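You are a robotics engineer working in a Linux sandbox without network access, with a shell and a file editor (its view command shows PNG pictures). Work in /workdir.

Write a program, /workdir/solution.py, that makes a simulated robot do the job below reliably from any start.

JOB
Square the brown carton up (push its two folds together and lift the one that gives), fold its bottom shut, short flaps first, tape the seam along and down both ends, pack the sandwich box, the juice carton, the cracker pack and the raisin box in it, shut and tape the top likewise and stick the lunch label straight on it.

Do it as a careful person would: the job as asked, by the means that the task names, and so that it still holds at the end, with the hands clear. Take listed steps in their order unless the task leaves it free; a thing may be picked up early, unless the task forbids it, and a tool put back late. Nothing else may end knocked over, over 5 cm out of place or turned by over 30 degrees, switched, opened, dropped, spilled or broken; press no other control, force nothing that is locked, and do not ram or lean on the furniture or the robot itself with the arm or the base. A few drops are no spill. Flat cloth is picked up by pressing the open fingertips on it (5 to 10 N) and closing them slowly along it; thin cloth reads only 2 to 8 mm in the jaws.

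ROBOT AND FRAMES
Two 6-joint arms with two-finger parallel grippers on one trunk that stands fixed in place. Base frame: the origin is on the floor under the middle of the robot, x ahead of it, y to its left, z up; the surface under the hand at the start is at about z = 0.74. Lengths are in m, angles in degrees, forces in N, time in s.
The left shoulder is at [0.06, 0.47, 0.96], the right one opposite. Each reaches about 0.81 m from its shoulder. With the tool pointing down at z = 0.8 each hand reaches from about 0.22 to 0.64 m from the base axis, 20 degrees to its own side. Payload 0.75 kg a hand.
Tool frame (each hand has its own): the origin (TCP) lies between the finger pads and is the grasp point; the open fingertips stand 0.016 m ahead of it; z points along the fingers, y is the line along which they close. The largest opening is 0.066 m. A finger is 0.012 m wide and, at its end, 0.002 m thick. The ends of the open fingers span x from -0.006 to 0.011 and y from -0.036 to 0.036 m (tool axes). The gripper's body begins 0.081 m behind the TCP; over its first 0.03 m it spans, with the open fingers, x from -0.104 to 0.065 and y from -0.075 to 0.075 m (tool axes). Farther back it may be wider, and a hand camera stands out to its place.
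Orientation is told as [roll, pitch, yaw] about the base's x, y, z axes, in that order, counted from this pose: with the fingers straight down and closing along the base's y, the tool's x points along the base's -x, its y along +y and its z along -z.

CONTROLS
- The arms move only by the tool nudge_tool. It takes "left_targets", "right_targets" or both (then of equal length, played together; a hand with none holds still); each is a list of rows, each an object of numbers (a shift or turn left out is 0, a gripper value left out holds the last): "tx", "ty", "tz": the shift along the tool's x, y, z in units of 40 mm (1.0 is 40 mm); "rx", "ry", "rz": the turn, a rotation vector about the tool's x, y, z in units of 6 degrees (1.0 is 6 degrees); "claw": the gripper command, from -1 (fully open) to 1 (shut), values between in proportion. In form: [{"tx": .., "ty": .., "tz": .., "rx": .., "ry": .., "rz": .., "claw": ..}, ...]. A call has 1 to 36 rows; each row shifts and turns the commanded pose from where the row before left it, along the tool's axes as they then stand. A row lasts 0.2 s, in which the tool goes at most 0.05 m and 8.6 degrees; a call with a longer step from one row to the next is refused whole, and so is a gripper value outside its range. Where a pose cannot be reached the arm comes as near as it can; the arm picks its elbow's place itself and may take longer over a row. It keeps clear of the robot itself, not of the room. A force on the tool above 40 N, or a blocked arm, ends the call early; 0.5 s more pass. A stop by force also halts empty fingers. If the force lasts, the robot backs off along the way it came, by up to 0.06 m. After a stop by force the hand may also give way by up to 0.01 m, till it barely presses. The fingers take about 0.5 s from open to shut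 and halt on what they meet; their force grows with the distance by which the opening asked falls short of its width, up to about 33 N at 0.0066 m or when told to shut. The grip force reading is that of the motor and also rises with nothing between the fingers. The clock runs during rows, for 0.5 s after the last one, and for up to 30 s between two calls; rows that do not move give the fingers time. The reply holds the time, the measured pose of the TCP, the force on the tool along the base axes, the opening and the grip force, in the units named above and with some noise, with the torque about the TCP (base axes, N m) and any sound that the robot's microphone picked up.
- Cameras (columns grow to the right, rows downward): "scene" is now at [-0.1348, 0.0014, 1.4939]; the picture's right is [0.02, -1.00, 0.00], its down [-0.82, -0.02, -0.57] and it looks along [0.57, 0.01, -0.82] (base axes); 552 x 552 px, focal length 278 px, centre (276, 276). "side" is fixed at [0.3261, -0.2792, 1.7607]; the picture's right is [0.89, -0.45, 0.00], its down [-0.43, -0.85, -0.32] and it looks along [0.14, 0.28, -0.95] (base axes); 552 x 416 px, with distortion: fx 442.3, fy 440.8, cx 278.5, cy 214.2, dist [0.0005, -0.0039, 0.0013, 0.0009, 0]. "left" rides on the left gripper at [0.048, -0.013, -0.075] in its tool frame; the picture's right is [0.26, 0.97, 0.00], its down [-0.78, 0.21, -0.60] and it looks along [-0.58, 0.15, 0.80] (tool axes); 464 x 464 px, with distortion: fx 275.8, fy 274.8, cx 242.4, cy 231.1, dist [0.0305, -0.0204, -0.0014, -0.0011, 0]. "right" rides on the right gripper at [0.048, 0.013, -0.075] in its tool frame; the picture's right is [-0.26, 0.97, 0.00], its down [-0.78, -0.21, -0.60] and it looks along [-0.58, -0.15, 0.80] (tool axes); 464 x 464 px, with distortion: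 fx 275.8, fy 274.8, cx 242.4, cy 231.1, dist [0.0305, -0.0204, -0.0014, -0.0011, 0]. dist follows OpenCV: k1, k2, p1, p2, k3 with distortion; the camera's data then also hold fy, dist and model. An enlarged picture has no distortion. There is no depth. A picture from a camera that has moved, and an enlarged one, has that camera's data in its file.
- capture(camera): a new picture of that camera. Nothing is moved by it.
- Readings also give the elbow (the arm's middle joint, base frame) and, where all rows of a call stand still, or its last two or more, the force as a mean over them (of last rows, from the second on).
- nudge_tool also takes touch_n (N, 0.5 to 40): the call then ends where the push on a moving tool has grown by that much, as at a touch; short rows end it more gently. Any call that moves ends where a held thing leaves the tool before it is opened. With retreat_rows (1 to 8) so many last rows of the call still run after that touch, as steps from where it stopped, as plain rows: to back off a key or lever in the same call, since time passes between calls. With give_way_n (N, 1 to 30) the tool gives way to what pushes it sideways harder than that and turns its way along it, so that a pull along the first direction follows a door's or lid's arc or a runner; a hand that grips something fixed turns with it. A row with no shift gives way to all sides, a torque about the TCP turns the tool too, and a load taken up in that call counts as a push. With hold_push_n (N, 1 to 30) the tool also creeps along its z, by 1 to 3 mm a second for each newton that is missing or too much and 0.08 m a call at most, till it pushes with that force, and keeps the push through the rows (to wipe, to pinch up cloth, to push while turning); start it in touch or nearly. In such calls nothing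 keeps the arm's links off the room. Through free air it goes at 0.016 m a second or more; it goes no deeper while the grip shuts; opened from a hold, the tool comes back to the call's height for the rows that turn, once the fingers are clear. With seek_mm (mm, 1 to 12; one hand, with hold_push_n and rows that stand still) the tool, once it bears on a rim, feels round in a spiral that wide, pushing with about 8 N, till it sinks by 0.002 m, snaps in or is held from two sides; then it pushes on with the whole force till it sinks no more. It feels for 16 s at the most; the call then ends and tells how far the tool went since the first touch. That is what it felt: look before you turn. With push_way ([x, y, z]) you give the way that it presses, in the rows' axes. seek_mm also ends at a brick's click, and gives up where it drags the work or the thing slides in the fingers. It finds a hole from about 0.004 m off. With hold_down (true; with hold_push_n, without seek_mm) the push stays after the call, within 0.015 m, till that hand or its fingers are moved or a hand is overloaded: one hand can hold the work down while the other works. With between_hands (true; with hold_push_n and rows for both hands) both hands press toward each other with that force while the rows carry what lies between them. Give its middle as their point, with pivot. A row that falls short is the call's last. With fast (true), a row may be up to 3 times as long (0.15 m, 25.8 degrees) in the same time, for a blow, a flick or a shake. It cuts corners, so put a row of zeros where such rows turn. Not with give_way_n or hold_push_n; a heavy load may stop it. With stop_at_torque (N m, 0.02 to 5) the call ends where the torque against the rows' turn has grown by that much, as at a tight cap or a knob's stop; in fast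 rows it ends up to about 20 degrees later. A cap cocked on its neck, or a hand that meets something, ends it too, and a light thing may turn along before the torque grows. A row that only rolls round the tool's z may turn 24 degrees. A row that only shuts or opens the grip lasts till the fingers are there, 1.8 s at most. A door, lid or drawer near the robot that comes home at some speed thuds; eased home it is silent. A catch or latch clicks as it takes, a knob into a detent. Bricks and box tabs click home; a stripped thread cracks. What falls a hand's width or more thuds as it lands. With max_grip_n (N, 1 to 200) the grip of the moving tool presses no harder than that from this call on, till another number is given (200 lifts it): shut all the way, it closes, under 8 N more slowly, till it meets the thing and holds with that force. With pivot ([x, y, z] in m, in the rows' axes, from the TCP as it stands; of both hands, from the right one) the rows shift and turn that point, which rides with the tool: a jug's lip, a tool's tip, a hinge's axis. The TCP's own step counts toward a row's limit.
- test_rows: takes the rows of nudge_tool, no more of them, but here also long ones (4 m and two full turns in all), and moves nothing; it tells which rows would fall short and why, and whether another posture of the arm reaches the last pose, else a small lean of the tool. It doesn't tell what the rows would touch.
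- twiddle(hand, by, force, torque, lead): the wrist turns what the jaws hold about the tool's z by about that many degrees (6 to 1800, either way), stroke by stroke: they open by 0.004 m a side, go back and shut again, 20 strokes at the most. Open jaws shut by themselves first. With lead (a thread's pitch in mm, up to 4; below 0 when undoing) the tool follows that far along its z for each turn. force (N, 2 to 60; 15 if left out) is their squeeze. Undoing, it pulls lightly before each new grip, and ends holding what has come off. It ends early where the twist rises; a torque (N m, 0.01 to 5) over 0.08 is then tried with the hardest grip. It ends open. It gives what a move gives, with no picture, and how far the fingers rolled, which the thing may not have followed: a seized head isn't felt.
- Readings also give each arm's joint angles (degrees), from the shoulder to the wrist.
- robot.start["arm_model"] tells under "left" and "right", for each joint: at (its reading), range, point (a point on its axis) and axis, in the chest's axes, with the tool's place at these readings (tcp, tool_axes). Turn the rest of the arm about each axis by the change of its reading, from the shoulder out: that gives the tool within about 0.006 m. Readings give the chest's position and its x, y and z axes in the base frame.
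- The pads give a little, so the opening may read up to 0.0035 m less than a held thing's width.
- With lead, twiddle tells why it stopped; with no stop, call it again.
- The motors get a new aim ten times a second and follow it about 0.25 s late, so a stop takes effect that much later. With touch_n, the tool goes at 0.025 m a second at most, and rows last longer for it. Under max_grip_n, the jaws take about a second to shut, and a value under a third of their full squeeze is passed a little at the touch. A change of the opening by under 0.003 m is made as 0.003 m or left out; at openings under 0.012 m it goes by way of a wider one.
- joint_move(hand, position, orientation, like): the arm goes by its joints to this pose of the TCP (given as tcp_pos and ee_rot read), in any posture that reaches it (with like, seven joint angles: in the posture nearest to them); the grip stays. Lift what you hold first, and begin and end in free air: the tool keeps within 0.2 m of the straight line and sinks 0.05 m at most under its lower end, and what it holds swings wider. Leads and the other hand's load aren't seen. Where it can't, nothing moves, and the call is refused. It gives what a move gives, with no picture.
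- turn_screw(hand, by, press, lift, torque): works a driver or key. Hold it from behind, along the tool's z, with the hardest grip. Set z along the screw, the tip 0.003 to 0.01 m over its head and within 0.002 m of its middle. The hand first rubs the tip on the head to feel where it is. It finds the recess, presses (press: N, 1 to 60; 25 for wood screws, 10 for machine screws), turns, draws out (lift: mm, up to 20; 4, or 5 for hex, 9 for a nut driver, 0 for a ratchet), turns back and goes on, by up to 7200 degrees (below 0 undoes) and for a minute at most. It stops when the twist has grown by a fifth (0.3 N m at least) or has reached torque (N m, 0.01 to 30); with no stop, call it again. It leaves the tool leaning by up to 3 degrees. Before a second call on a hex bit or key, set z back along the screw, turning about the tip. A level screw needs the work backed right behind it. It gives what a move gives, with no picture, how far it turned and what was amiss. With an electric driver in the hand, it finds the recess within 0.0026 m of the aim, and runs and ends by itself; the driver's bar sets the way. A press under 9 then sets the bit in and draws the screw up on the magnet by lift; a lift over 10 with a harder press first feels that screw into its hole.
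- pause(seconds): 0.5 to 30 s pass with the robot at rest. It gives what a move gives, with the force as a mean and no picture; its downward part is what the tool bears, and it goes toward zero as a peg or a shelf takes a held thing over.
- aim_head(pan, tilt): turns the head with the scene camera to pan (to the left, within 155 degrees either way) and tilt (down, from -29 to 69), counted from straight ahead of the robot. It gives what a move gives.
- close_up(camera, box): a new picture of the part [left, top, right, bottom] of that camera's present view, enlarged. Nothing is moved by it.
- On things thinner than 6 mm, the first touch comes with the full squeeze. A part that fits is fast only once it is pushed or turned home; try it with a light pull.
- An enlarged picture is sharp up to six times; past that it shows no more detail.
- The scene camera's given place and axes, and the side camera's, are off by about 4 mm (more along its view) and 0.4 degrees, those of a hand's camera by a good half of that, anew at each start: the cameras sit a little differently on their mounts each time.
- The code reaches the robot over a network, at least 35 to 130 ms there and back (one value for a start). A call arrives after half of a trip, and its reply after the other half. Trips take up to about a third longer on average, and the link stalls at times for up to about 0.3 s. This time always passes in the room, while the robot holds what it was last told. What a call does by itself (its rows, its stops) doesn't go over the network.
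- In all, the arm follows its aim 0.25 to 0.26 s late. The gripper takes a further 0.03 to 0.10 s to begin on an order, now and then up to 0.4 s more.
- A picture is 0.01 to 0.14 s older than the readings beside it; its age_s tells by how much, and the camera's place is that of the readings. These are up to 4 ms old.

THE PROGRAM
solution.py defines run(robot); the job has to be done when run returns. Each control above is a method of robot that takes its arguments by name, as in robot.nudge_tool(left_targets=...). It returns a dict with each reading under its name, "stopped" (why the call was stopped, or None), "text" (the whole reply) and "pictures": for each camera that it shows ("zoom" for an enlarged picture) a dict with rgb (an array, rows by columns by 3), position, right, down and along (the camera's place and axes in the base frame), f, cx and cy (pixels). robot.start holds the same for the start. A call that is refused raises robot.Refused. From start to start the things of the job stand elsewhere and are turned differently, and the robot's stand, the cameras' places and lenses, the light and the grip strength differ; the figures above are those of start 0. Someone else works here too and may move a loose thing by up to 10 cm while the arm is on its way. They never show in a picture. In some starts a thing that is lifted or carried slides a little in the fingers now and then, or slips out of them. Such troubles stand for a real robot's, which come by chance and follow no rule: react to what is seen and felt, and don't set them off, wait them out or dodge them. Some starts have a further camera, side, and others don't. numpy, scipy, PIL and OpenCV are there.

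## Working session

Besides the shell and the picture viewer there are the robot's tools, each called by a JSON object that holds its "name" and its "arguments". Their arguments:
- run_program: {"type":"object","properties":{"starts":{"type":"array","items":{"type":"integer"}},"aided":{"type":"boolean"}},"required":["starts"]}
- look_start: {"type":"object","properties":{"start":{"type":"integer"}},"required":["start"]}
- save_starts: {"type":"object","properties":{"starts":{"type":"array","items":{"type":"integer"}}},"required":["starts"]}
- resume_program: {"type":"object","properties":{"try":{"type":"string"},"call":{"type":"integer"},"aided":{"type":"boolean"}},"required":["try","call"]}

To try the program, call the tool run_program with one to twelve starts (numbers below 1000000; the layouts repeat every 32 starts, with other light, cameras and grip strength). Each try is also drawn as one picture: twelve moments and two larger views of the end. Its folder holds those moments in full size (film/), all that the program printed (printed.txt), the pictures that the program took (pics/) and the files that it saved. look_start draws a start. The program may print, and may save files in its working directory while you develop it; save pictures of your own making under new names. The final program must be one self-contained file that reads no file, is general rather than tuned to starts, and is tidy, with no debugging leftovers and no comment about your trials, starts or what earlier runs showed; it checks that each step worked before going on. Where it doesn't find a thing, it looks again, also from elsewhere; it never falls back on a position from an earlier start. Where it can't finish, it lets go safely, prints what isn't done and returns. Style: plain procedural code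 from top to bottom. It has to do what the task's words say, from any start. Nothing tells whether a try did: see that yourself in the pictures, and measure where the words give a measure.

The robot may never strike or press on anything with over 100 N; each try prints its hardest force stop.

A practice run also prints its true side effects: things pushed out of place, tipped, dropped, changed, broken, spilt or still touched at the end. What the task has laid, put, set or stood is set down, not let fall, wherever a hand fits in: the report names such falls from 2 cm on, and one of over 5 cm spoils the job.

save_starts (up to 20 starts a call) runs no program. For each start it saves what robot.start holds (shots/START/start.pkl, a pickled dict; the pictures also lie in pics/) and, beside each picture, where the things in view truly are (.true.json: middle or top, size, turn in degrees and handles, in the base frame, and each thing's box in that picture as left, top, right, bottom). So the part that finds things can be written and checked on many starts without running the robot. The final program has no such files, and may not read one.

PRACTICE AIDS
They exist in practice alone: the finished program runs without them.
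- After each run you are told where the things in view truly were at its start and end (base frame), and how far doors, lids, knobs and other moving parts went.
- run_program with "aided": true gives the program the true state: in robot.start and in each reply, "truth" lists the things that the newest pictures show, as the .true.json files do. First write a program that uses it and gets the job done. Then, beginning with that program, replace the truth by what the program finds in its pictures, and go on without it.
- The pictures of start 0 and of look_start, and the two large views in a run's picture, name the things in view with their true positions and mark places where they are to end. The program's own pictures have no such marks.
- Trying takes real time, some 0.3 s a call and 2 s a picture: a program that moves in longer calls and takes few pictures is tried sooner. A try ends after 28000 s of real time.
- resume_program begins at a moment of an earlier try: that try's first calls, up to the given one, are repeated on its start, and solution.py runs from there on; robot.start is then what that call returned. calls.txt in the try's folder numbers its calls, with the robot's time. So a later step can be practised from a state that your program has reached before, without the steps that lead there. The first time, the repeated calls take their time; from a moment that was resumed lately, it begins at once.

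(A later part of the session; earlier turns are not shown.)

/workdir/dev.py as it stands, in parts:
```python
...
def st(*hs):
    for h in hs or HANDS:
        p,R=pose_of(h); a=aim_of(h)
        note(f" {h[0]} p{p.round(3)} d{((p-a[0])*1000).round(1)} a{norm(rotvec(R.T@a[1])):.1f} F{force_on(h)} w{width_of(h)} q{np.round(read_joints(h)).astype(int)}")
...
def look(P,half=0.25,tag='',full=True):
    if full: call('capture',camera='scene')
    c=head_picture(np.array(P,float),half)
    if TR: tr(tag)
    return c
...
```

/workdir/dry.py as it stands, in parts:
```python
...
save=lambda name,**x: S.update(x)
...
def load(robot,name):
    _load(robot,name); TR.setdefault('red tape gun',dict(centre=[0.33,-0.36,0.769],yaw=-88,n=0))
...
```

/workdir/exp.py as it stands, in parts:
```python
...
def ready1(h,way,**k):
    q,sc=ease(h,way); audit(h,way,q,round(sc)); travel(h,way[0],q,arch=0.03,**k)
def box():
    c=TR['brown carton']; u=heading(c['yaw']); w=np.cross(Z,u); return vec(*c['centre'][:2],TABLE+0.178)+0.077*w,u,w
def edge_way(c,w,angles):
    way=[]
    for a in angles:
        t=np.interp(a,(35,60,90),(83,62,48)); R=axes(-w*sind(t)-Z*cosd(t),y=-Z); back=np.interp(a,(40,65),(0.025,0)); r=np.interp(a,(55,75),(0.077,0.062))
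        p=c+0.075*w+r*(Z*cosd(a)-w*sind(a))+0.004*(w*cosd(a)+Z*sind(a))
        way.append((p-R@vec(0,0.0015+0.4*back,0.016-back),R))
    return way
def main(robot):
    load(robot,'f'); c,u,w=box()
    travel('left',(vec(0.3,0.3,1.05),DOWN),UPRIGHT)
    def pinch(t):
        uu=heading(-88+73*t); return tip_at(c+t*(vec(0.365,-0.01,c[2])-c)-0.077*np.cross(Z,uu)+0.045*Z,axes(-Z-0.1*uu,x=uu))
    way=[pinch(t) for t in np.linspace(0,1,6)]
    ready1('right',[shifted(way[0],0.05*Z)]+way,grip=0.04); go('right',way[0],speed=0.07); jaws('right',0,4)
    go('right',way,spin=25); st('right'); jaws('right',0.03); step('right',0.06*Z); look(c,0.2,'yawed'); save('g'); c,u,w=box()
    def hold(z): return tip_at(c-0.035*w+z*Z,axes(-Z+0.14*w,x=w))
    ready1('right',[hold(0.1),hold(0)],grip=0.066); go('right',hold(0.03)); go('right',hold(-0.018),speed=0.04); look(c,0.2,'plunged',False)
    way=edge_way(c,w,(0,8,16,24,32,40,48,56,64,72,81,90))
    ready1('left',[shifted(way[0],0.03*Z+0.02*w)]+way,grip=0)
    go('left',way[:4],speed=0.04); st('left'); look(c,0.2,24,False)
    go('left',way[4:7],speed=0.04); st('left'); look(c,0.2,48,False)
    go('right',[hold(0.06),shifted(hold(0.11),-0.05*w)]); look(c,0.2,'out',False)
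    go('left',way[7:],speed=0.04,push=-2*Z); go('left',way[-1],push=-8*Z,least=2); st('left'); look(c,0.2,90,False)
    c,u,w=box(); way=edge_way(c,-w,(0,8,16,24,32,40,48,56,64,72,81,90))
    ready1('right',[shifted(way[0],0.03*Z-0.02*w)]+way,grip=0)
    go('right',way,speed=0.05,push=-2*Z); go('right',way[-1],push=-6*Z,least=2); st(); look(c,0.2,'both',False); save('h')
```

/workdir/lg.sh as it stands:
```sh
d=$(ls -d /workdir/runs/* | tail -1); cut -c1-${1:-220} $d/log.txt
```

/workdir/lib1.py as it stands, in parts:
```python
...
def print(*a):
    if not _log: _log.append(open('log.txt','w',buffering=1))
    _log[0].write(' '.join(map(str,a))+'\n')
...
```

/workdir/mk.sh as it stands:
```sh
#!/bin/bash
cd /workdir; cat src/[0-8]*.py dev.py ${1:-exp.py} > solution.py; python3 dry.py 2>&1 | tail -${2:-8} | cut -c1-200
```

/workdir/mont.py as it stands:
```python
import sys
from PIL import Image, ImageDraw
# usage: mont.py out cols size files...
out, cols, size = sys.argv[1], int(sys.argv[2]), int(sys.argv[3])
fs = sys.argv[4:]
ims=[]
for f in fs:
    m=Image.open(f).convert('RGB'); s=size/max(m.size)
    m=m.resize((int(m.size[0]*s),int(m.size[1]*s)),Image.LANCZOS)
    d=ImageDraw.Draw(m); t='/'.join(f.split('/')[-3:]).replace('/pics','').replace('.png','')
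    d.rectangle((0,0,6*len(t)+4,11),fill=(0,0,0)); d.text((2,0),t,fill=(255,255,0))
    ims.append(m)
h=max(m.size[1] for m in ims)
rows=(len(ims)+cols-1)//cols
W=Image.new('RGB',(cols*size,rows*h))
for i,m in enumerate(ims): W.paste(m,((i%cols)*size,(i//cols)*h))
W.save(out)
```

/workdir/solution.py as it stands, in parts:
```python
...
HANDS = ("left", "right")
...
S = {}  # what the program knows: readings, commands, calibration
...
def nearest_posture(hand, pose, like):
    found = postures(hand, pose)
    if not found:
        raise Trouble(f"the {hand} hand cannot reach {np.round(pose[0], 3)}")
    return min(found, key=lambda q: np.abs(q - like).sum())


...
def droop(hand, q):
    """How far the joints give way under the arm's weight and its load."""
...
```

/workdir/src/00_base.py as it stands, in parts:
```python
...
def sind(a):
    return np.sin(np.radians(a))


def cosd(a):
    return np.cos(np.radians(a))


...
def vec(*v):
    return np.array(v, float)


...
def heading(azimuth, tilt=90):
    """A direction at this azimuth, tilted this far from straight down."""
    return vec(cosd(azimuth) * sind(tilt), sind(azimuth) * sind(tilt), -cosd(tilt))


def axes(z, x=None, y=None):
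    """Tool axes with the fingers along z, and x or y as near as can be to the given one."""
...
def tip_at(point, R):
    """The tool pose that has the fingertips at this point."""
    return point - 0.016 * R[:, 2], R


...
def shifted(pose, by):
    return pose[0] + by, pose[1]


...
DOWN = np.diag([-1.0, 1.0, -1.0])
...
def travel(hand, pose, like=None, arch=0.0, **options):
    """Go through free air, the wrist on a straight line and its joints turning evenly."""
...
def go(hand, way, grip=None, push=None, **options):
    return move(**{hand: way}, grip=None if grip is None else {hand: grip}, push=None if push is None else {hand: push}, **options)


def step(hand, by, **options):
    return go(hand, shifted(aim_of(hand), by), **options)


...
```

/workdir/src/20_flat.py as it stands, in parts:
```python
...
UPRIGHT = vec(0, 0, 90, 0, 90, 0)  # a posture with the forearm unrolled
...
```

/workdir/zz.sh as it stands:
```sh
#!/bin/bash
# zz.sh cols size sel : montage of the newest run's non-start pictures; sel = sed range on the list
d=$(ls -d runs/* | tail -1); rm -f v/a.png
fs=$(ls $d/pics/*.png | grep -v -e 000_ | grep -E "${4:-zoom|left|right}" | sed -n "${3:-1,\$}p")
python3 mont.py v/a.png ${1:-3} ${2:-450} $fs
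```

```bash
cd /workdir && cat exp_long.py dry.py; ls runs | tail -5; ls ck
```

```text
def frame():
    c=TR['brown carton']; u=heading(c['yaw']); return vec(c['centre'][0],c['centre'][1],TABLE),u,np.cross(Z,u)

def clamp_pose(hand,c,u,half,rho,beta=9):
    s=-SIDE[hand]; r=turn(-u*rho)@Z; z=s*u*cosd(beta)-r*sind(beta)
    return tip_at(c-s*u*half,axes(z,x=-r))
def ready(way):
    for h in HANDS:
        q,sc=ease(h,way[h]); audit(h,way[h],q,round(sc)); travel(h,way[h][0],q,arch=0.04)
def roll(c0,u0,c1,u1,half,r0,r1,grasp,top):
    def P(h,t,gap=0,z=None):
        c=c0+(c1-c0)*t; u=unit(u0+(u1-u0)*t); r=r0+(r1-r0)*t
        if z is not None: c[2]=z
        return clamp_pose(h,c+turn(-u*(r-r0))@grasp,u,half+gap,r)
    way={h:[P(h,t,0,top) for t in np.linspace(0,1,10)] for h in HANDS}
    ready({h:[shifted(P(h,0,0.025),0.12*Z),P(h,0,0.02)]+way[h] for h in HANDS})
    move(*[P(h,0,0.015) for h in HANDS],grip={h:0.066 for h in HANDS})
    move(*[P(h,0) for h in HANDS],speed=0.04); move(*[P(h,0) for h in HANDS],push={'left':10*u0,'right':-10*u0},least=3); look(c0,0.26,'clamped',False)
    move(*[way[h] for h in HANDS],speed=0.08,push={'left':10*u1,'right':-10*u1}); st(); look(c0,0.26,'rolled',False)
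    move(*[P(h,1) for h in HANDS],speed=0.05); look(c0,0.26,'down',False)
    move(*[P(h,1,0.02) for h in HANDS],push={h:0*Z for h in HANDS},speed=0.06)
    move(*[shifted(P(h,1,0.04),0.15*Z) for h in HANDS])

def main(robot):
    load(robot,'f'); c=vec(0.361,-0.004,TABLE+0.178); u=heading(-88); w=np.cross(Z,u)
    def F(h,phi,off=0.0055):
        s=-SIDE[h]; d=s*w*sind(phi)+Z*cosd(phi); n=-s*w*cosd(phi)+Z*sind(phi)
        return tip_at(c-s*w*0.075+0.058*d+off*n,axes(heading(-35,45) if s>0 else heading(90,45),x=-Z))
    for h in HANDS: step(h,0.05*Z,grip=0)
    ready({h:[shifted(F(h,0,0.035),0.05*Z)]+[F(h,a) for a in range(0,91,10)] for h in HANDS})
    move(*[F(h,0,0.035) for h in HANDS])
    move(*[[F(h,a) for a in range(0,51,10)] for h in HANDS],speed=0.06); st(); look(c,0.2,50,False)
    move(*[[F(h,a) for a in range(60,91,10)] for h in HANDS],speed=0.06,push={h:-2*Z for h in HANDS}); st(); look(c,0.2,90,False)
    call('pause',seconds=30)
    move(*[shifted(F(h,90),0.07*Z+SIDE[h]*0.02*(u+w)) for h in HANDS],speed=0.06,push={h:0*Z for h in HANDS}); look(c,0.2,'free',False)
    travel('right',(vec(0.3,-0.33,1.0),DOWN),UPRIGHT,grip=0.066); look(c,0.2,'free',False); save('g')
    def H(a,z): return tip_at(c+a*u+z*Z,axes(-Z+0.15*u,x=-u))
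    ready1('left',[H(-0.07,0.09),H(-0.07,0)]); go('left',H(-0.07,0.07),grip=0.066,least=3); go('left',H(-0.07,0.004),speed=0.05,push=-3*Z); go('left',H(-0.07,0.004),push=-12*Z,least=3); st('left'); look(c,0.2,'held',False)
    look(vec(0.36,-0.36,0.77),0.2); g=TR['red tape gun']; G=(vec(*g['centre']),rz(g['yaw'])); note(g); save('h',G=G)
    T=compose(G,(vec(-0.05,-0.017,-0.010),np.diag([1.,-1,-1])))
    ready1('right',[shifted(T,0.08*Z),T]); go('right',T,speed=0.06); jaws('right',0,5); st('right')
    S['load']['right']=(0.29,vec(0.06,0,0.04))
    pivot=compose(G,(vec(0.15,0,-0.029),np.eye(3)))[0]; e=G[1][:,0]
    go('right',[shifted(T,0.22*sind(a)*Z+0.2*(1-cosd(a))*e) for a in (10,20,30,40,46)]+[shifted(T,0.24*Z+0.06*e)],speed=0.07); st('right'); look(vec(0.36,-0.3,0.9),0.25); note(TR['red tape gun']); save('i')
def ready1(h,way):
    q,sc=ease(h,way); audit(h,way,q,round(sc)); travel(h,way[0],q,arch=0.03)
import os,sys
exec(open('/workdir/solution.py').read())
os.chdir('/tmp')
save=lambda name,**x: S.update(x)
class Fake:
    class Refused(Exception): pass
    def __getattr__(s,name):
        def f(**k):
            r=dict(S['reading']); r.update(stopped=None,text='',truth=None)
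            for h in HANDS:
                q=S['aim'][h]-S['offset'][h]; p,R=forward(h,q)
                r[h+'_joint angles']=np.insert(q,2,0); r[h+'_tcp_pos']=p; r[h+'_ee_rot']=Rotation.from_matrix(R@DOWN).as_euler('xyz',degrees=True)
            v=dict(S['view']); r['pictures']={c:v for c in('scene','zoom','left','right')}
            return r
        return f
_load=load
def load(robot,name):
    _load(robot,name); TR.setdefault('red tape gun',dict(centre=[0.33,-0.36,0.769],yaw=-88,n=0))
run(Fake())
t=open('/tmp/log.txt').read()
print(t[t.find('Traceback'):] if 'Traceback' in t or 'File "' in t else 'dry ok')
if len(sys.argv)>1: print(t)
032_start13
033_start13
034_start13
035_start13
036_start13
a.pkl
b.pkl
b2.pkl
c.pkl
c120.pkl
c130.pkl
c145.pkl
c32.pkl
cal13.pkl
d.pkl
d1.pkl
e.pkl
f.pkl
g.pkl
g0.pkl
g1.pkl
h.pkl
i.pkl
t0.pkl
t1.pkl
```

View /workdir/start0/pics/000_scene.png

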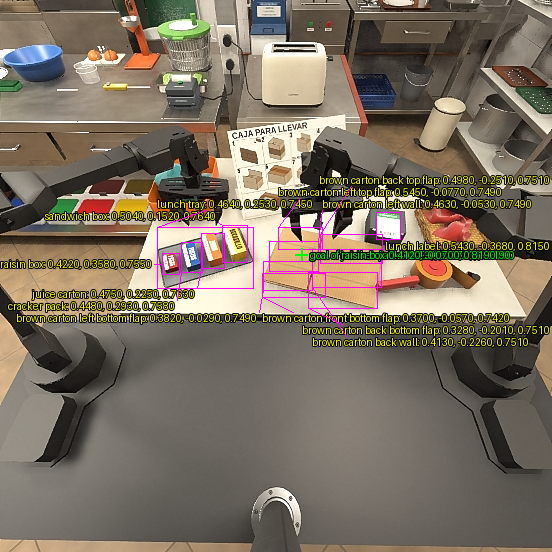

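```bash
cd /workdir && python3 - <<'E'
s=open('exp.py').read()
s=s.replace("look(c,0.2,'yawed'); save('g'); c,u,w=box()","look(c,0.2,'yawed')\n    if type(robot).__name__=='Fake': TR['brown carton'].update(yaw=-15,centre=(vec(0.365,-0.01,0.8)-0.077*heading(75)).tolist())\n    save('g'); c,u,w=box()")
open('exp.py','w').write(s)
E
./mk.sh; python3 dry.py v | grep q0
```

```text
dry ok
[134] 23 right q0 [ 62.  31.  52.   3.  93. -29.] q1 [  51.   27.   68.    5.   88. -114.] minq5 82 minq3 52 jump 17
[142] 12 right q0 [ 54.  28.  56.   3.  89. 159.] q1 [ 54.  29.  73.   3.  71. 158.] minq5 71 minq3 56 jump 18
[147] 22 left q0 [ 28.  23.  98.  91.  75. -30.] q1 [42. 29. 86. 55. 54. -3.] minq5 54 minq3 86 jump 8
[157] 10 right q0 [ 38.   2. 129. -54. -47. -52.] q1 [  48.   16.  107. -121.  -23.   14.] minq5 22 minq3 107 jump 14
```

{"name": "resume_program", "arguments": {"try": "036_start13", "call": 133, "aided": true}}

```text
start 13: the program ran to its end; ended at 365 s after 29 calls; force stops 0; side effects: lunch carton back bottom is still touched; lunch carton front bottom is still touched; picture: runs/037_start13/film.png
truly, at the start (base frame, m): brown carton middle [0.434, 0.088, 0.742], turned -79.0 degrees; sandwich box middle [0.519, 0.501, 0.764], turned 3.0 degrees; brown carton inside top [0.391, 0.079, 0.818], turned -79.0 degrees; juice carton middle [0.524, 0.423, 0.763], turned 3.0 degrees; cracker pack middle [0.527, 0.35, 0.758], turned 3.0 degrees; raisin box middle [0.531, 0.28, 0.755], turned 3.0 degrees; lunch label middle [0.506, -0.289, 0.815], turned -84.0 degrees; brown carton back bottom flap middle [0.375, -0.076, 0.751], turned to 0.0 degrees (shut 90.0, open 0.0); brown carton back wall middle [0.462, -0.06, 0.751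], turned to 178.0 degrees (shut 90.0, open 0.0); brown carton front bottom flap middle [0.347, 0.071, 0.742], turned to 0.0 degrees (shut 90.0, open 0.0); brown carton left bottom flap middle [0.345, 0.102, 0.748], turned to 0.0 degrees (shut 90.0, open 0.0); brown carton left wall middle [0.429, 0.117, 0.748], turned to 2.0 degrees (shut 90.0, open 0.0); brown carton back top flap middle [0.549, -0.043, 0.751], turned to 0.0 degrees (shut 90.0, open 0.0); brown carton front top flap middle [0.522, 0.104, 0.742], turned to 0.0 degrees (shut 90.0, open 0.0); brown carton left top flap middle [0.512, 0.133, 0.748], turned to 0.0 degrees (shut 90.0, open 0.0); lunch tray middle [0.525, 0.393, 0.745], turned 3.0 degrees
truly, at the end (base frame, m): brown carton middle [0.344, -0.044, 0.865], turned -20.0 degrees; sandwich box middle [0.519, 0.501, 0.764], turned 3.0 degrees; brown carton inside top [0.371, 0.028, 0.91], turned -20.0 degrees; juice carton middle [0.524, 0.423, 0.763], turned 3.0 degrees; cracker pack middle [0.527, 0.35, 0.758], turned 3.0 degrees; raisin box middle [0.531, 0.28, 0.755], turned 3.0 degrees; lunch label middle [0.506, -0.289, 0.815], turned -84.0 degrees; brown carton front bottom flap middle [0.353, -0.021, 0.944], turned to 41.5 degrees (shut 90.0, open 0.0); brown carton back bottom flap middle [0.388, 0.062, 0.916], turned to 90.4 degrees (shut 90.0, open 0.0); brown carton left bottom flap middle [0.308, 0.05, 0.912], turned to 90.2 degrees (shut 90.0, open 0.0); brown carton right bottom flap middle [0.437, 0.004, 0.912], turned to 90.1 degrees (shut 90.0, open 0.0); brown carton back wall middle [0.402, 0.099, 0.866], turned to 91.8 degrees (shut 90.0, open 0.0); brown carton left wall middle [0.273, 0.065, 0.866], turned to 88.2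 degrees (shut 90.0, open 0.0); brown carton right wall middle [0.473, -0.01, 0.865], turned to 88.2 degrees (shut 90.0, open 0.0); brown carton front top flap middle [0.347, -0.035, 0.777], turned to 12.8 degrees (shut 90.0, open 0.0); brown carton back top flap middle [0.402, 0.099, 0.778], turned to 0.6 degrees (shut 90.0, open 0.0)
truly, parts that move: brown carton back bottom flap turns from 90 (shut) to 0 (open) degrees: 0 at the start, 0 to 90.4 on the way, 90.4 at the end; brown carton back wall turns from 90 (shut) to 0 (open) degrees: 178 at the start, 90.2 to 178 on the way, 91.8 at the end; brown carton front bottom flap turns from 90 (shut) to 0 (open) degrees: 0 at the start, -1.3 to 41.5 on the way, 41.5 at the end; brown carton left bottom flap turns from 90 (shut) to 0 (open) degrees: 0 at the start, 0 to 133.4 on the way, 90.2 at the end; brown carton left wall turns from 90 (shut) to 0 (open) degrees: 2 at the start, 2 to 89.8 on the way, 88.2 at the end; brown carton back top flap turns from 90 (shut) to 0 (open) degrees: 0 at the start, -2.2 to 9.9 on the way, 0.6 at the end; brown carton front top flap turns from 90 (shut) to 0 (open) degrees: 0 at the start, -0.3 to 13 on the way, 12.8 at the end; brown carton left top flap turns from 90 (shut) to 0 (open) degrees: 0 at the start, 0 to 0 on the way, -0 at the end
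```

```bash
cd /workdir && ./lg.sh && ./zz.sh 3 450 '1,$' zoom
```

```text
[134] 23 right q0 [ 62.  31.  52.   3.  93. -29.] q1 [  51.   27.   68.    5.   88. -114.] minq5 82 minq3 52 jump 17
[138]  r p[ 0.346 -0.086  0.981] d[-0.3 -1.5  1.8] a0.2 F[ -8.4 -10.3  -4. ] w0.0023 q[  51   26   68    7   86 -112]
[142] yawed c[0.345, -0.085, 0.866] y-15.0 t90 fbf=-1 ftf=1 lbf=80 lw=87 rbf=80 rw=87
[142] CK g
[142] 12 right q0 [ 54.  28.  56.   3.  89. 159.] q1 [ 54.  29.  73.   3.  71. 158.] minq5 71 minq3 56 jump 18
[147] plunged c[0.346, -0.085, 0.866] y-15.0 t90 fbf=-1 lbf=99 lw=87 rbf=95 rw=87
[147] 22 left q0 [ 28.  23.  98.  91.  75. -30.] q1 [42. 29. 86. 55. 54. -3.] minq5 54 minq3 86 jump 8
[149]  l p[0.379 0.028 1.005] d[4.7 3.  5. ] a1.0 F[-7.4  8.1  3.9] w0.0 q[ 35  29  96  92  71 -32]
[150] 24 c[0.345, -0.089, 0.866] y-16.0 t90 bbf=8 fbf=-1 ftf=3 lbf=101 lw=87 rbf=95 rw=87
[151]  l p[0.376 0.008 1.   ] d[ 6.4  2.4 19.9] a2.2 F[-3.3  7.8  6.9] w0.0 q[ 38  28  91  82  63 -24]
[152] 48 c[0.346, -0.095, 0.866] y-16.0 t90 bbf=17 fbf=-1 ftf=5 lbf=102 lw=87 rbf=95 rw=87
[154] out c[0.345, -0.095, 0.866] y-16.0 t90 bbf=17 btf=-2 fbf=-1 lbf=81 lw=87 rbf=89 rw=87
[156]  l p[0.372 0.014 0.928] d[ 0.6  1.6 -5.4] a0.7 F[ 2.4 -1.8  7.7] w0.0 q[43 30 86 50 54 -2]
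[157] 90 c[0.354, -0.043, 0.895] y-17.0 t103 bbf=90 btf=10 fbf=-1 lbf=90 lw=87 rbf=90 rw=87
[157] 6 right q0 [ 44.   7. 123. -46. -42. -56.] q1 [  52.   22.   98. -131.  -21.   29.] minq5 19 minq3 98 jump 17
[161]  l p[0.364 0.013 0.921] d[ -7.6   0.1 -12.9] a2.1 F[-0.9  1.   6.2] w0.0 q[43 30 87 50 55 -1]
[161]  r p[0.377 0.012 0.975] d[ 7.7  4.7 41.1] a4.8 F[-1.  -3.  31.6] w0.0 q[  52   19   96 -129  -23   32]
[162] both c[0.344, -0.044, 0.865] y-20.0 t89 bbf=90 fbf=42 ftf=13 lbf=90 lw=88 rbf=90 rw=88
[162] CK h
```

View /workdir/v/a.png

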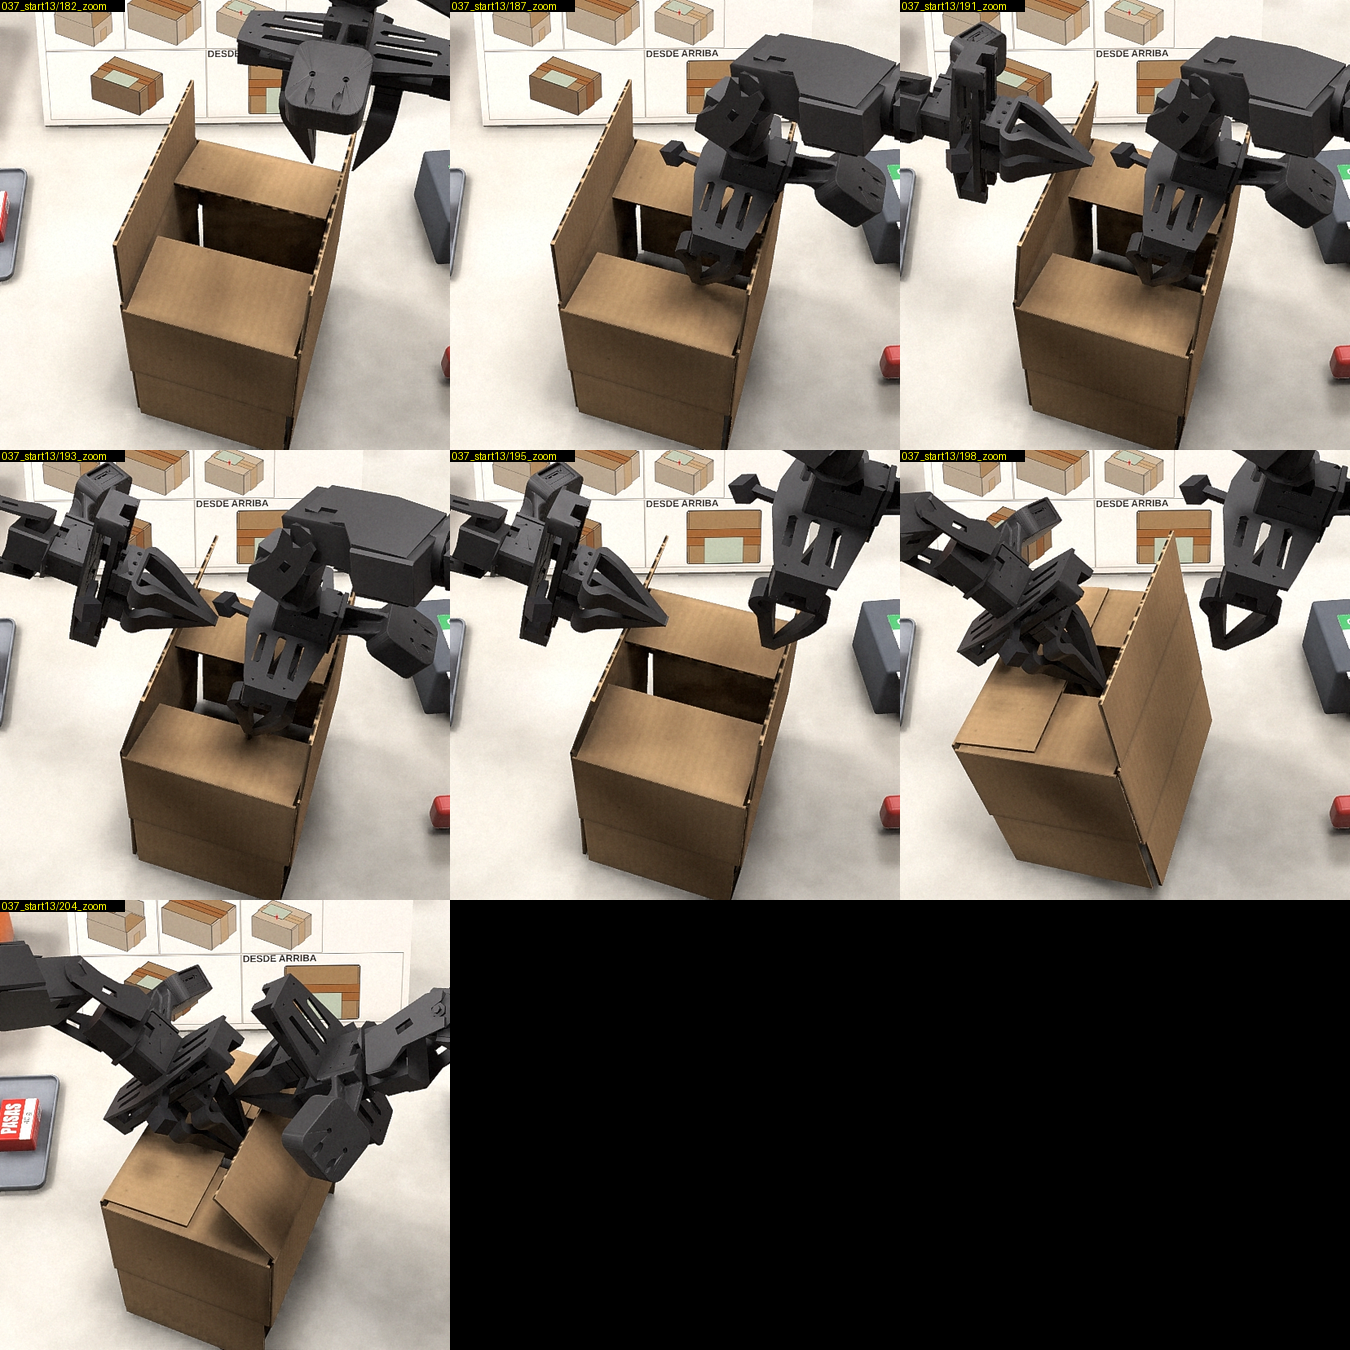

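```bash
cd /workdir
python3 - <<'E'
s=open('exp.py').read()
i=s.index('def edge_way')
s=s[:i]+'''def edge_way(c,w,angles):
    way=[]
    for a in angles:
        t=np.interp(a,(35,70,90),(92,76,55)); R=axes(-w*sind(t)-Z*cosd(t),x=-Z); back=np.interp(a,(0,45,74),(0.025,0.022,0)); r=np.interp(a,(74,90),(0.076,0.062))
        p=c+0.075*w+r*(Z*cosd(a)-w*sind(a))+0.004*(w*cosd(a)+Z*sind(a))
        way.append((p-R@vec(0.006+0.257*back,0,0.016-back),R))
    return way
def main(robot):
    load(robot,'g'); c,u,w=box()
    def hold(z): return tip_at(c+0.015*w+z*Z,axes(-Z-0.36*w,x=-w))
    way=edge_way(c+0.04*u,-w,(0,8,16,24,32,40,48,56,64,72,81,90))
    ready1('right',[shifted(way[0],0.03*Z-0.03*w)]+way,grip=0)
    ready1('left',[hold(0.1),hold(0)],grip=0.066); go('left',hold(0.03)); go('left',hold(-0.016),speed=0.04); look(c,0.2,'plunged',False)
    go('right',shifted(way[0],0.008*Z),speed=0.06)
    go('right',way[:2],speed=0.04,push=-5*Z+1.3*w); st('right'); look(c,0.2,8,False)
    go('right',way[2:4],speed=0.04); st('right'); look(c,0.2,24,False)
    go('right',way[4:8],speed=0.04,push=-3*Z); st('right'); look(c,0.2,56,False)
    go('left',[shifted(hold(0.04),0.015*w),shifted(hold(0.11),0.04*w)]); look(c,0.2,'out',False)
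    go('right',way[8:],speed=0.04); go('right',way[-1],push=-18*Z,least=3); st('right'); look(c,0.2,90,False)
    c,u,w=box()
    def L(a):
        r=np.interp(a,(45,90),(0.052,0.042)); p=c-0.045*u+0.075*w+r*(Z*cosd(a)-w*sind(a))+0.004*(w*cosd(a)+Z*sind(a))
        return tip_at(p-0.033*w,axes(-Z+0.1*u,x=u))
    way=[L(a) for a in range(0,91,10)]
    ready1('left',[shifted(way[0],0.05*Z+0.02*w)]+way); go('left',shifted(way[0],0.015*w))
    go('left',way[:6],speed=0.05,push=-2*w); look(c,0.2,50,False)
    go('left',way[6:],speed=0.05,push=-4*Z); go('left',way[-1],push=-14*Z,least=3); st(); look(c,0.2,'both',False)
    step('right',0.05*Z-0.03*w,push=0*Z); travel('right',(vec(0.25,-0.4,1.05),DOWN),UPRIGHT,grip=0.066); look(c,0.2,'held'); save('h')
'''
open('exp.py','w').write(s)
E
./mk.sh; python3 dry.py v | grep q0
```

```text
dry ok
[142] 14 right q0 [ 31.   9. 128. -52. -62.  33.] q1 [ 42.  19. 106. -99. -27.  80.] minq5 27 minq3 106 jump 25
[144] 21 left q0 [ 50.  34.  47.  16.  87. 126.] q1 [ 50.  34.  66.  17.  69. 121.] minq5 69 minq3 47 jump 19
[160] 22 left q0 [  57.   24.   61.   -4.   91. -138.] q1 [  63.   36.   60.   -4.   80. -132.] minq5 80 minq3 57 jump 8
```

{"name": "resume_program", "arguments": {"try": "037_start13", "call": 142, "aided": true}}

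```text
start 13: the program ran to its end; ended at 372 s after 31 calls; force stops 0; side effects: lunch carton left bottom is still touched; lunch carton back bottom is still touched; picture: runs/038_start13/film.png
truly, at the start (base frame, m): brown carton middle [0.434, 0.088, 0.742], turned -79.0 degrees; sandwich box middle [0.519, 0.501, 0.764], turned 3.0 degrees; brown carton inside top [0.391, 0.079, 0.818], turned -79.0 degrees; juice carton middle [0.524, 0.423, 0.763], turned 3.0 degrees; cracker pack middle [0.527, 0.35, 0.758], turned 3.0 degrees; raisin box middle [0.531, 0.28, 0.755], turned 3.0 degrees; lunch label middle [0.506, -0.289, 0.815], turned -84.0 degrees; brown carton back bottom flap middle [0.375, -0.076, 0.751], turned to 0.0 degrees (shut 90.0, open 0.0); brown carton back wall middle [0.462, -0.06, 0.751], turned to 178.0 degrees (shut 90.0, open 0.0); brown carton front bottom flap middle [0.347, 0.071, 0.742], turned to 0.0 degrees (shut 90.0, open 0.0); brown carton left bottom flap middle [0.345, 0.102, 0.748], turned to 0.0 degrees (shut 90.0, open 0.0); brown carton left wall middle [0.429, 0.117, 0.748], turned to 2.0 degrees (shut 90.0, open 0.0); brown carton back top flap middle [0.549, -0.043, 0.751], turned to 0.0 degrees (shut 90.0, open 0.0); brown carton front top flap middle [0.522, 0.104, 0.742], turned to 0.0 degrees (shut 90.0, open 0.0); brown carton left top flap middle [0.512, 0.133, 0.748], turned to 0.0 degrees (shut 90.0, open 0.0); lunch tray middle [0.525, 0.393, 0.745], turned 3.0 degrees
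truly, at the end (base frame, m): brown carton middle [0.341, -0.158, 0.866], turned -4.0 degrees; sandwich box middle [0.519, 0.501, 0.764], turned 3.0 degrees; brown carton inside top [0.346, -0.081, 0.911], turned -4.0 degrees; juice carton middle [0.524, 0.423, 0.763], turned 3.0 degrees; cracker pack middle [0.527, 0.35, 0.758], turned 3.0 degrees; raisin box middle [0.531, 0.28, 0.755], turned 3.0 degrees; lunch label middle [0.506, -0.289, 0.815], turned -84.0 degrees; brown carton back bottom flap middle [0.356, -0.006, 0.955], turned to 1.4 degrees (shut 90.0, open 0.0); brown carton left bottom flap middle [0.279, -0.077, 0.906], turned to 100.0 degrees (shut 90.0, open 0.0); brown carton back wall middle [0.356, -0.005, 0.866], turned to 91.7 degrees (shut 90.0, open 0.0); brown carton left wall middle [0.242, -0.074, 0.866], turned to 88.3 degrees (shut 90.0, open 0.0); brown carton front bottom flap middle [0.343, -0.127, 0.94], turned to 52.9 degrees (shut 90.0, open 0.0); brown carton right bottom flap middle [0.417, -0.085, 0.916], turned to 86.0 degrees (shut 90.0, open 0.0); brown carton back top flap middle [0.356, -0.005, 0.778], turned to 0.1 degrees (shut 90.0, open 0.0); brown carton right wall middle [0.455, -0.088, 0.866], turned to 88.3 degrees (shut 90.0, open 0.0); brown carton left top flap middle [0.242, -0.074, 0.781], turned to -0.0 degrees (shut 90.0, open 0.0)
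truly, parts that move: brown carton back bottom flap turns from 90 (shut) to 0 (open) degrees: 0 at the start, -1.3 to 4.4 on the way, 1.4 at the end; brown carton back wall turns from 90 (shut) to 0 (open) degrees: 178 at the start, 91.1 to 178 on the way, 91.7 at the end; brown carton front bottom flap turns from 90 (shut) to 0 (open) degrees: 0 at the start, -1.3 to 90.4 on the way, 52.9 at the end; brown carton left bottom flap turns from 90 (shut) to 0 (open) degrees: 0 at the start, 0 to 100.3 on the way, 100 at the end; brown carton left wall turns from 90 (shut) to 0 (open) degrees: 2 at the start, 2 to 88.9 on the way, 88.3 at the end; brown carton back top flap turns from 90 (shut) to 0 (open) degrees: 0 at the start, -0.9 to 0.9 on the way, 0.1 at the end; brown carton front top flap turns from 90 (shut) to 0 (open) degrees: 0 at the start, 0 to 1.4 on the way, 1.2 at the end; brown carton left top flap turns from 90 (shut) to 0 (open) degrees: 0 at the start, 0 to 0 on the way, -0 at the end
```

```bash
cd /workdir && ./lg.sh && ./zz.sh 3 400 '1,$' zoom
```

```text
[142] 14 right q0 [ 31.   9. 128. -52. -62.  33.] q1 [ 42.  19. 106. -99. -27.  80.] minq5 27 minq3 106 jump 25
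[144] 21 left q0 [ 50.  34.  47.  16.  87. 126.] q1 [ 50.  34.  66.  17.  69. 121.] minq5 69 minq3 47 jump 19
[148] plunged c[0.346, -0.086, 0.866] y-15.0 t90 fbf=-1 lbf=98 lw=87 rbf=94 rw=87
[150]  r p[ 0.388 -0.08   1.008] d[-0.2 -0.5  1.2] a0.6 F[-5.5 -6.3  8.4] w0.0 q[ 36  17 123 -44 -64  29]
[151] 8 c[0.346, -0.085, 0.866] y-15.0 t90 fbf=6 lbf=99 lw=87 rbf=94 rw=87
[152]  r p[ 0.393 -0.061  1.004] d[-0.  -0.9  2.5] a0.9 F[-4.5 -6.7  8.7] w0.0 q[ 38  20 119 -42 -63  29]
[153] 24 c[0.346, -0.085, 0.866] y-15.0 t90 fbf=20 lbf=100 lw=87 rbf=94 rw=87
[154]  r p[ 0.401 -0.035  0.986] d[ 1.2  0.9 12.9] a1.8 F[-0.8  0.6  4.7] w0.0 q[ 40  21 114 -47 -51  34]
[155] 56 c[0.346, -0.085, 0.866] y-15.0 t90 fbf=42 lbf=100 lw=87 rbf=95 rw=87
[157] out c[0.346, -0.085, 0.866] y-15.0 t90 bbf=-1 fbf=43 ftf=1 lbf=88 lw=87 rbf=84 rw=87
[159]  r p[ 0.397 -0.046  0.923] d[ -0.4  -2.7 -13. ] a1.4 F[ 7.2  5.5 13.3] w0.0 q[ 43  20 107 -98 -28  82]
[160] 90 c[0.337, -0.118, 0.861] y-15.0 t83 bbf=-1 fbf=90 lbf=90 lw=87 rbf=102 rw=87
[160] 20 left q0 [  60.   30.   51.   -4.   95. -135.] q1 [  65.   43.   47.   -4.   86. -130.] minq5 86 minq3 43 jump 8
[165] 50 c[0.348, -0.143, 0.862] y-2.0 t88 bbf=4 fbf=90 lbf=90 lw=87 rbf=102 rtf=2 rw=87
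[167]  l p[ 0.323 -0.021  0.924] d[ 10.7  10.1 -13.5] a2.5 F[1.9 2.6 8.6] w0.0647 q[  64   44   48   -9   87 -128]
[167]  r p[ 0.394 -0.049  0.915] d[ -3.9  -5.8 -21.5] a3.5 F[-0.8 -0.4 11.9] w0.0 q[ 42  20 107 -98 -28  80]
[168] both c[0.349, -0.146, 0.862] y-1.0 t88 bbf=2 fbf=90 lbf=95 lw=88 rbf=103 rtf=2 rw=88
[173] held c[0.341, -0.158, 0.866] y-4.0 t90 bbf=1 fbf=53 lbf=100 lw=88 rbf=86 rw=88
[173] CK h
```

View /workdir/v/a.png

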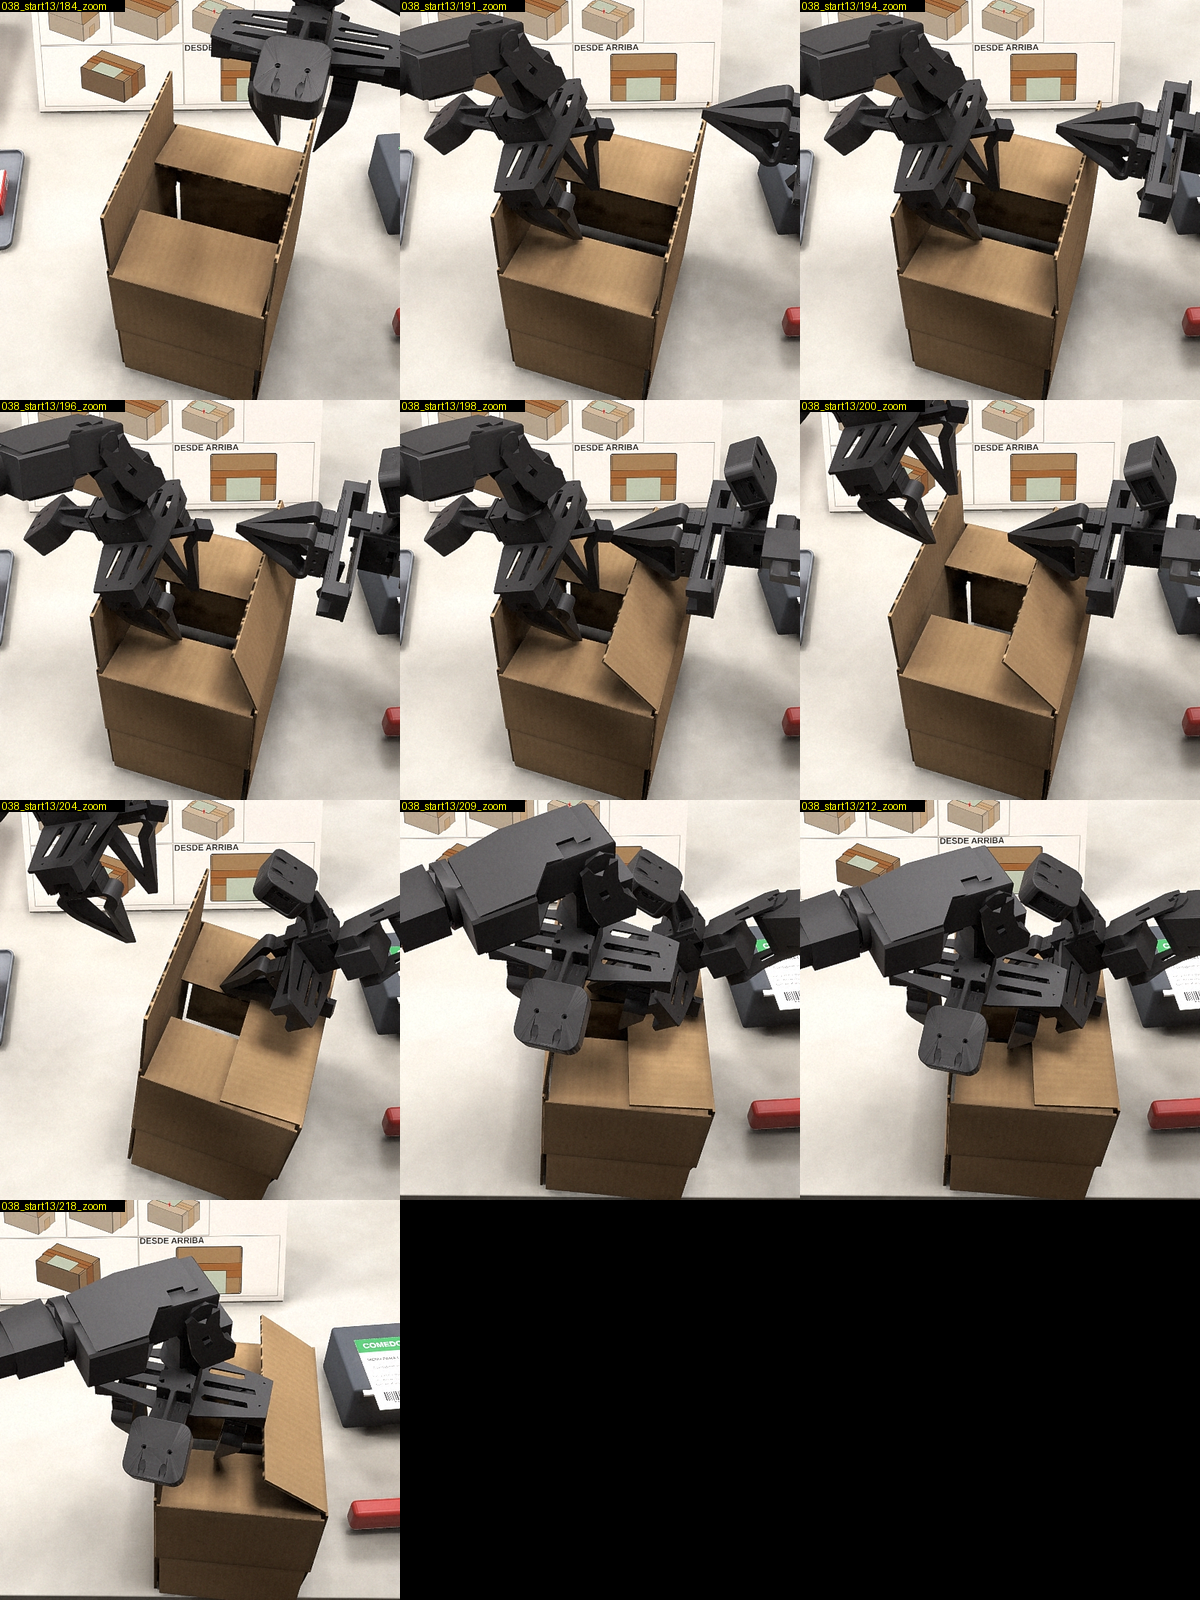

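```bash
cd /workdir && cat > defl.py <<'E'
import sys,glob
exec(open('/workdir/solution.py').read())
d=sorted(glob.glob('runs/*'))[-1]; hand=sys.argv[1]; want=[int(a) for a in sys.argv[2:]]
S.update(load={h:(0,np.zeros(3)) for h in HANDS},push={h:np.zeros(3) for h in HANDS},point={h:0.016*Z for h in HANDS})
for n,sent,r in pickle.load(open(d+'/rec.pkl','rb')):
    if n in want:
        print(n,r[hand+'_ft_force'],r[hand+'_moment'],r[hand+'_joint angles'])
E
python3 defl.py right 144 149 150 152 154 156 158 159; sed -n 150,156p runs/038_start13/calls.txt | cut -c1-200
```

```text
144 [7.3, 4.1, -4.3] [0.06, 0.03, -0.03] [31.3, 8.2, 0.0, 128.1, -50.3, -63.8, 35.3]
149 [-5.8, -4.7, 2.6] [-0.11, -0.02, 0.03] [34.8, 14.9, 0.0, 124.1, -46.0, -64.0, 31.1]
150 [-5.5, -6.3, 8.4] [-0.03, -0.14, 0.13] [35.9, 17.0, 0.0, 122.6, -44.1, -64.2, 29.3]
152 [-4.5, -6.7, 8.7] [-0.09, -0.13, 0.08] [37.9, 19.7, 0.0, 119.2, -42.3, -62.9, 28.7]
154 [-0.8, 0.6, 4.7] [0.05, 0.01, 0.06] [40.4, 20.9, 0.0, 113.5, -46.9, -51.0, 34.0]
156 [-0.3, -0.3, 3.0] [0.12, 0.05, -0.02] [40.5, 20.9, 0.0, 113.4, -47.0, -50.8, 34.1]
158 [1.4, 0.3, 0.7] [-0.07, 0.02, 0.15] [42.6, 18.6, 0.0, 106.1, -96.6, -28.4, 81.6]
159 [7.2, 5.5, 13.3] [-0.22, 0.14, 0.22] [42.7, 19.8, 0.0, 106.6, -97.7, -27.9, 81.7]
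150 342.3 s nudge_tool
151 342.4 s close_up
152 343.7 s nudge_tool
153 343.8 s close_up
154 345.9 s nudge_tool
155 346.0 s close_up
156 348.1 s nudge_tool
```

```bash
cd /workdir && cat > defl.py <<'E'
import sys,glob
exec(open('/workdir/solution.py').read())
d=sorted(glob.glob('runs/*'))[-1]; hand=sys.argv[1]; want=[int(a) for a in sys.argv[2:]]
S.update(load={h:(0,np.zeros(3)) for h in HANDS},push={h:np.zeros(3) for h in HANDS},point={h:0.016*Z for h in HANDS})
for n,sent,r in pickle.load(open(d+'/rec.pkl','rb')):
    if n in want:
        q=np.delete(r[hand+'_joint angles'],2); o=nearest_posture(hand,sent[hand],q)
        print(n,r[hand+'_ft_force'],r[hand+'_moment'],(q-o-droop(hand,q)).round(1),sent[hand][0].round(3),r[hand+'_tcp_pos'])
E
python3 defl.py right 144 149 150 152 154 156 158 159
```

```text
144 [7.3, 4.1, -4.3] [0.06, 0.03, -0.03] [ 0.2  0.6 -0.3  0.2  0.4  0.1] [ 0.374 -0.119  1.059] [0.3751, -0.1167, 1.0477]
149 [-5.8, -4.7, 2.6] [-0.11, -0.02, 0.03] [ 3.7  7.2 -4.3  4.4  0.2 -4.1] [ 0.374 -0.119  1.059] [0.3831, -0.0882, 1.0239]
150 [-5.5, -6.3, 8.4] [-0.03, -0.14, 0.13] [ 1.   1.6 -1.   1.6 -0.6 -1.8] [ 0.386 -0.087  1.032] [0.3865, -0.0791, 1.0182]
152 [-4.5, -6.7, 8.7] [-0.09, -0.13, 0.08] [ 1.7  1.4 -3.3  2.3  0.5 -1.2] [ 0.386 -0.076  1.016] [0.3917, -0.0606, 1.0144]
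154 [-0.8, 0.6, 4.7] [0.05, 0.01, 0.06] [ 2.2 -0.2 -5.6 -4.1 11.   4.7] [ 0.391 -0.057  1.011] [0.3985, -0.0326, 0.997]
156 [-0.3, -0.3, 3.0] [0.12, 0.05, -0.02] [-0.  -0.7 -0.2  0.8 -0.5 -0.4] [ 0.398 -0.032  0.999] [0.3985, -0.0323, 0.9969]
158 [1.4, 0.3, 0.7] [-0.07, 0.02, 0.15] [  2.1  -3.   -7.6 -48.8  22.   47.1] [ 0.398 -0.032  0.999] [0.3915, -0.0365, 0.9462]
159 [7.2, 5.5, 13.3] [-0.22, 0.14, 0.22] [-0.   1.3  0.6  0.   0.4 -0.6] [ 0.392 -0.036  0.957] [0.3897, -0.0402, 0.9288]
```

```bash
cd /workdir && cat > /tmp/t.py <<'E'
exec(open('/workdir/solution.py').read())
load(None,'g'); c,u,w=box(); way=edge_way(c+0.04*u,-w,(0,8,16,24,32,40,48,56,64,72,81,90))
q=vec(35,15,124,-45,-64,30)
for p in way:
    q=nearest_posture('right',p,q); print(q.round(1),p[0].round(3))
print(S['offset']['right'],S['trim']['right'])
E
python3 /tmp/t.py
```

```text
[ 34.5  16.3 124.2 -46.8 -62.8  27.7] [ 0.385 -0.089  1.007]
[ 35.6  17.3 122.5 -46.  -61.8  27.7] [ 0.388 -0.079  1.006]
[ 36.7  18.6 120.7 -45.1 -61.1  27.5] [ 0.391 -0.07   1.005]
[ 37.6  20.1 119.1 -44.2 -60.5  27.2] [ 0.393 -0.06   1.001]
[ 38.5  21.7 117.4 -43.3 -60.1  26.7] [ 0.395 -0.052  0.997]
[ 39.3  22.4 115.7 -44.1 -56.9  27.7] [ 0.398 -0.043  0.99 ]
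[ 39.9  22.4 114.3 -46.4 -52.4  29.8] [ 0.399 -0.037  0.983]
[ 40.1  22.2 113.7 -49.  -48.6  32. ] [ 0.4   -0.036  0.974]
[ 40.3  21.9 113.2 -52.1 -45.   34.6] [ 0.4   -0.036  0.964]
[ 40.6  21.3 112.4 -57.5 -40.1  39.4] [ 0.399 -0.037  0.955]
[ 41.4  19.8 109.7 -73.9 -31.4  55.3] [ 0.399 -0.039  0.945]
[ 42.3  19.1 106.1 -99.  -26.6  79.9] [ 0.398 -0.043  0.936]
[-0.2998  0.304  -0.0321 -1.5669  1.9155 -2.303 ] [0. 0. 0. 0. 0. 0.]
```

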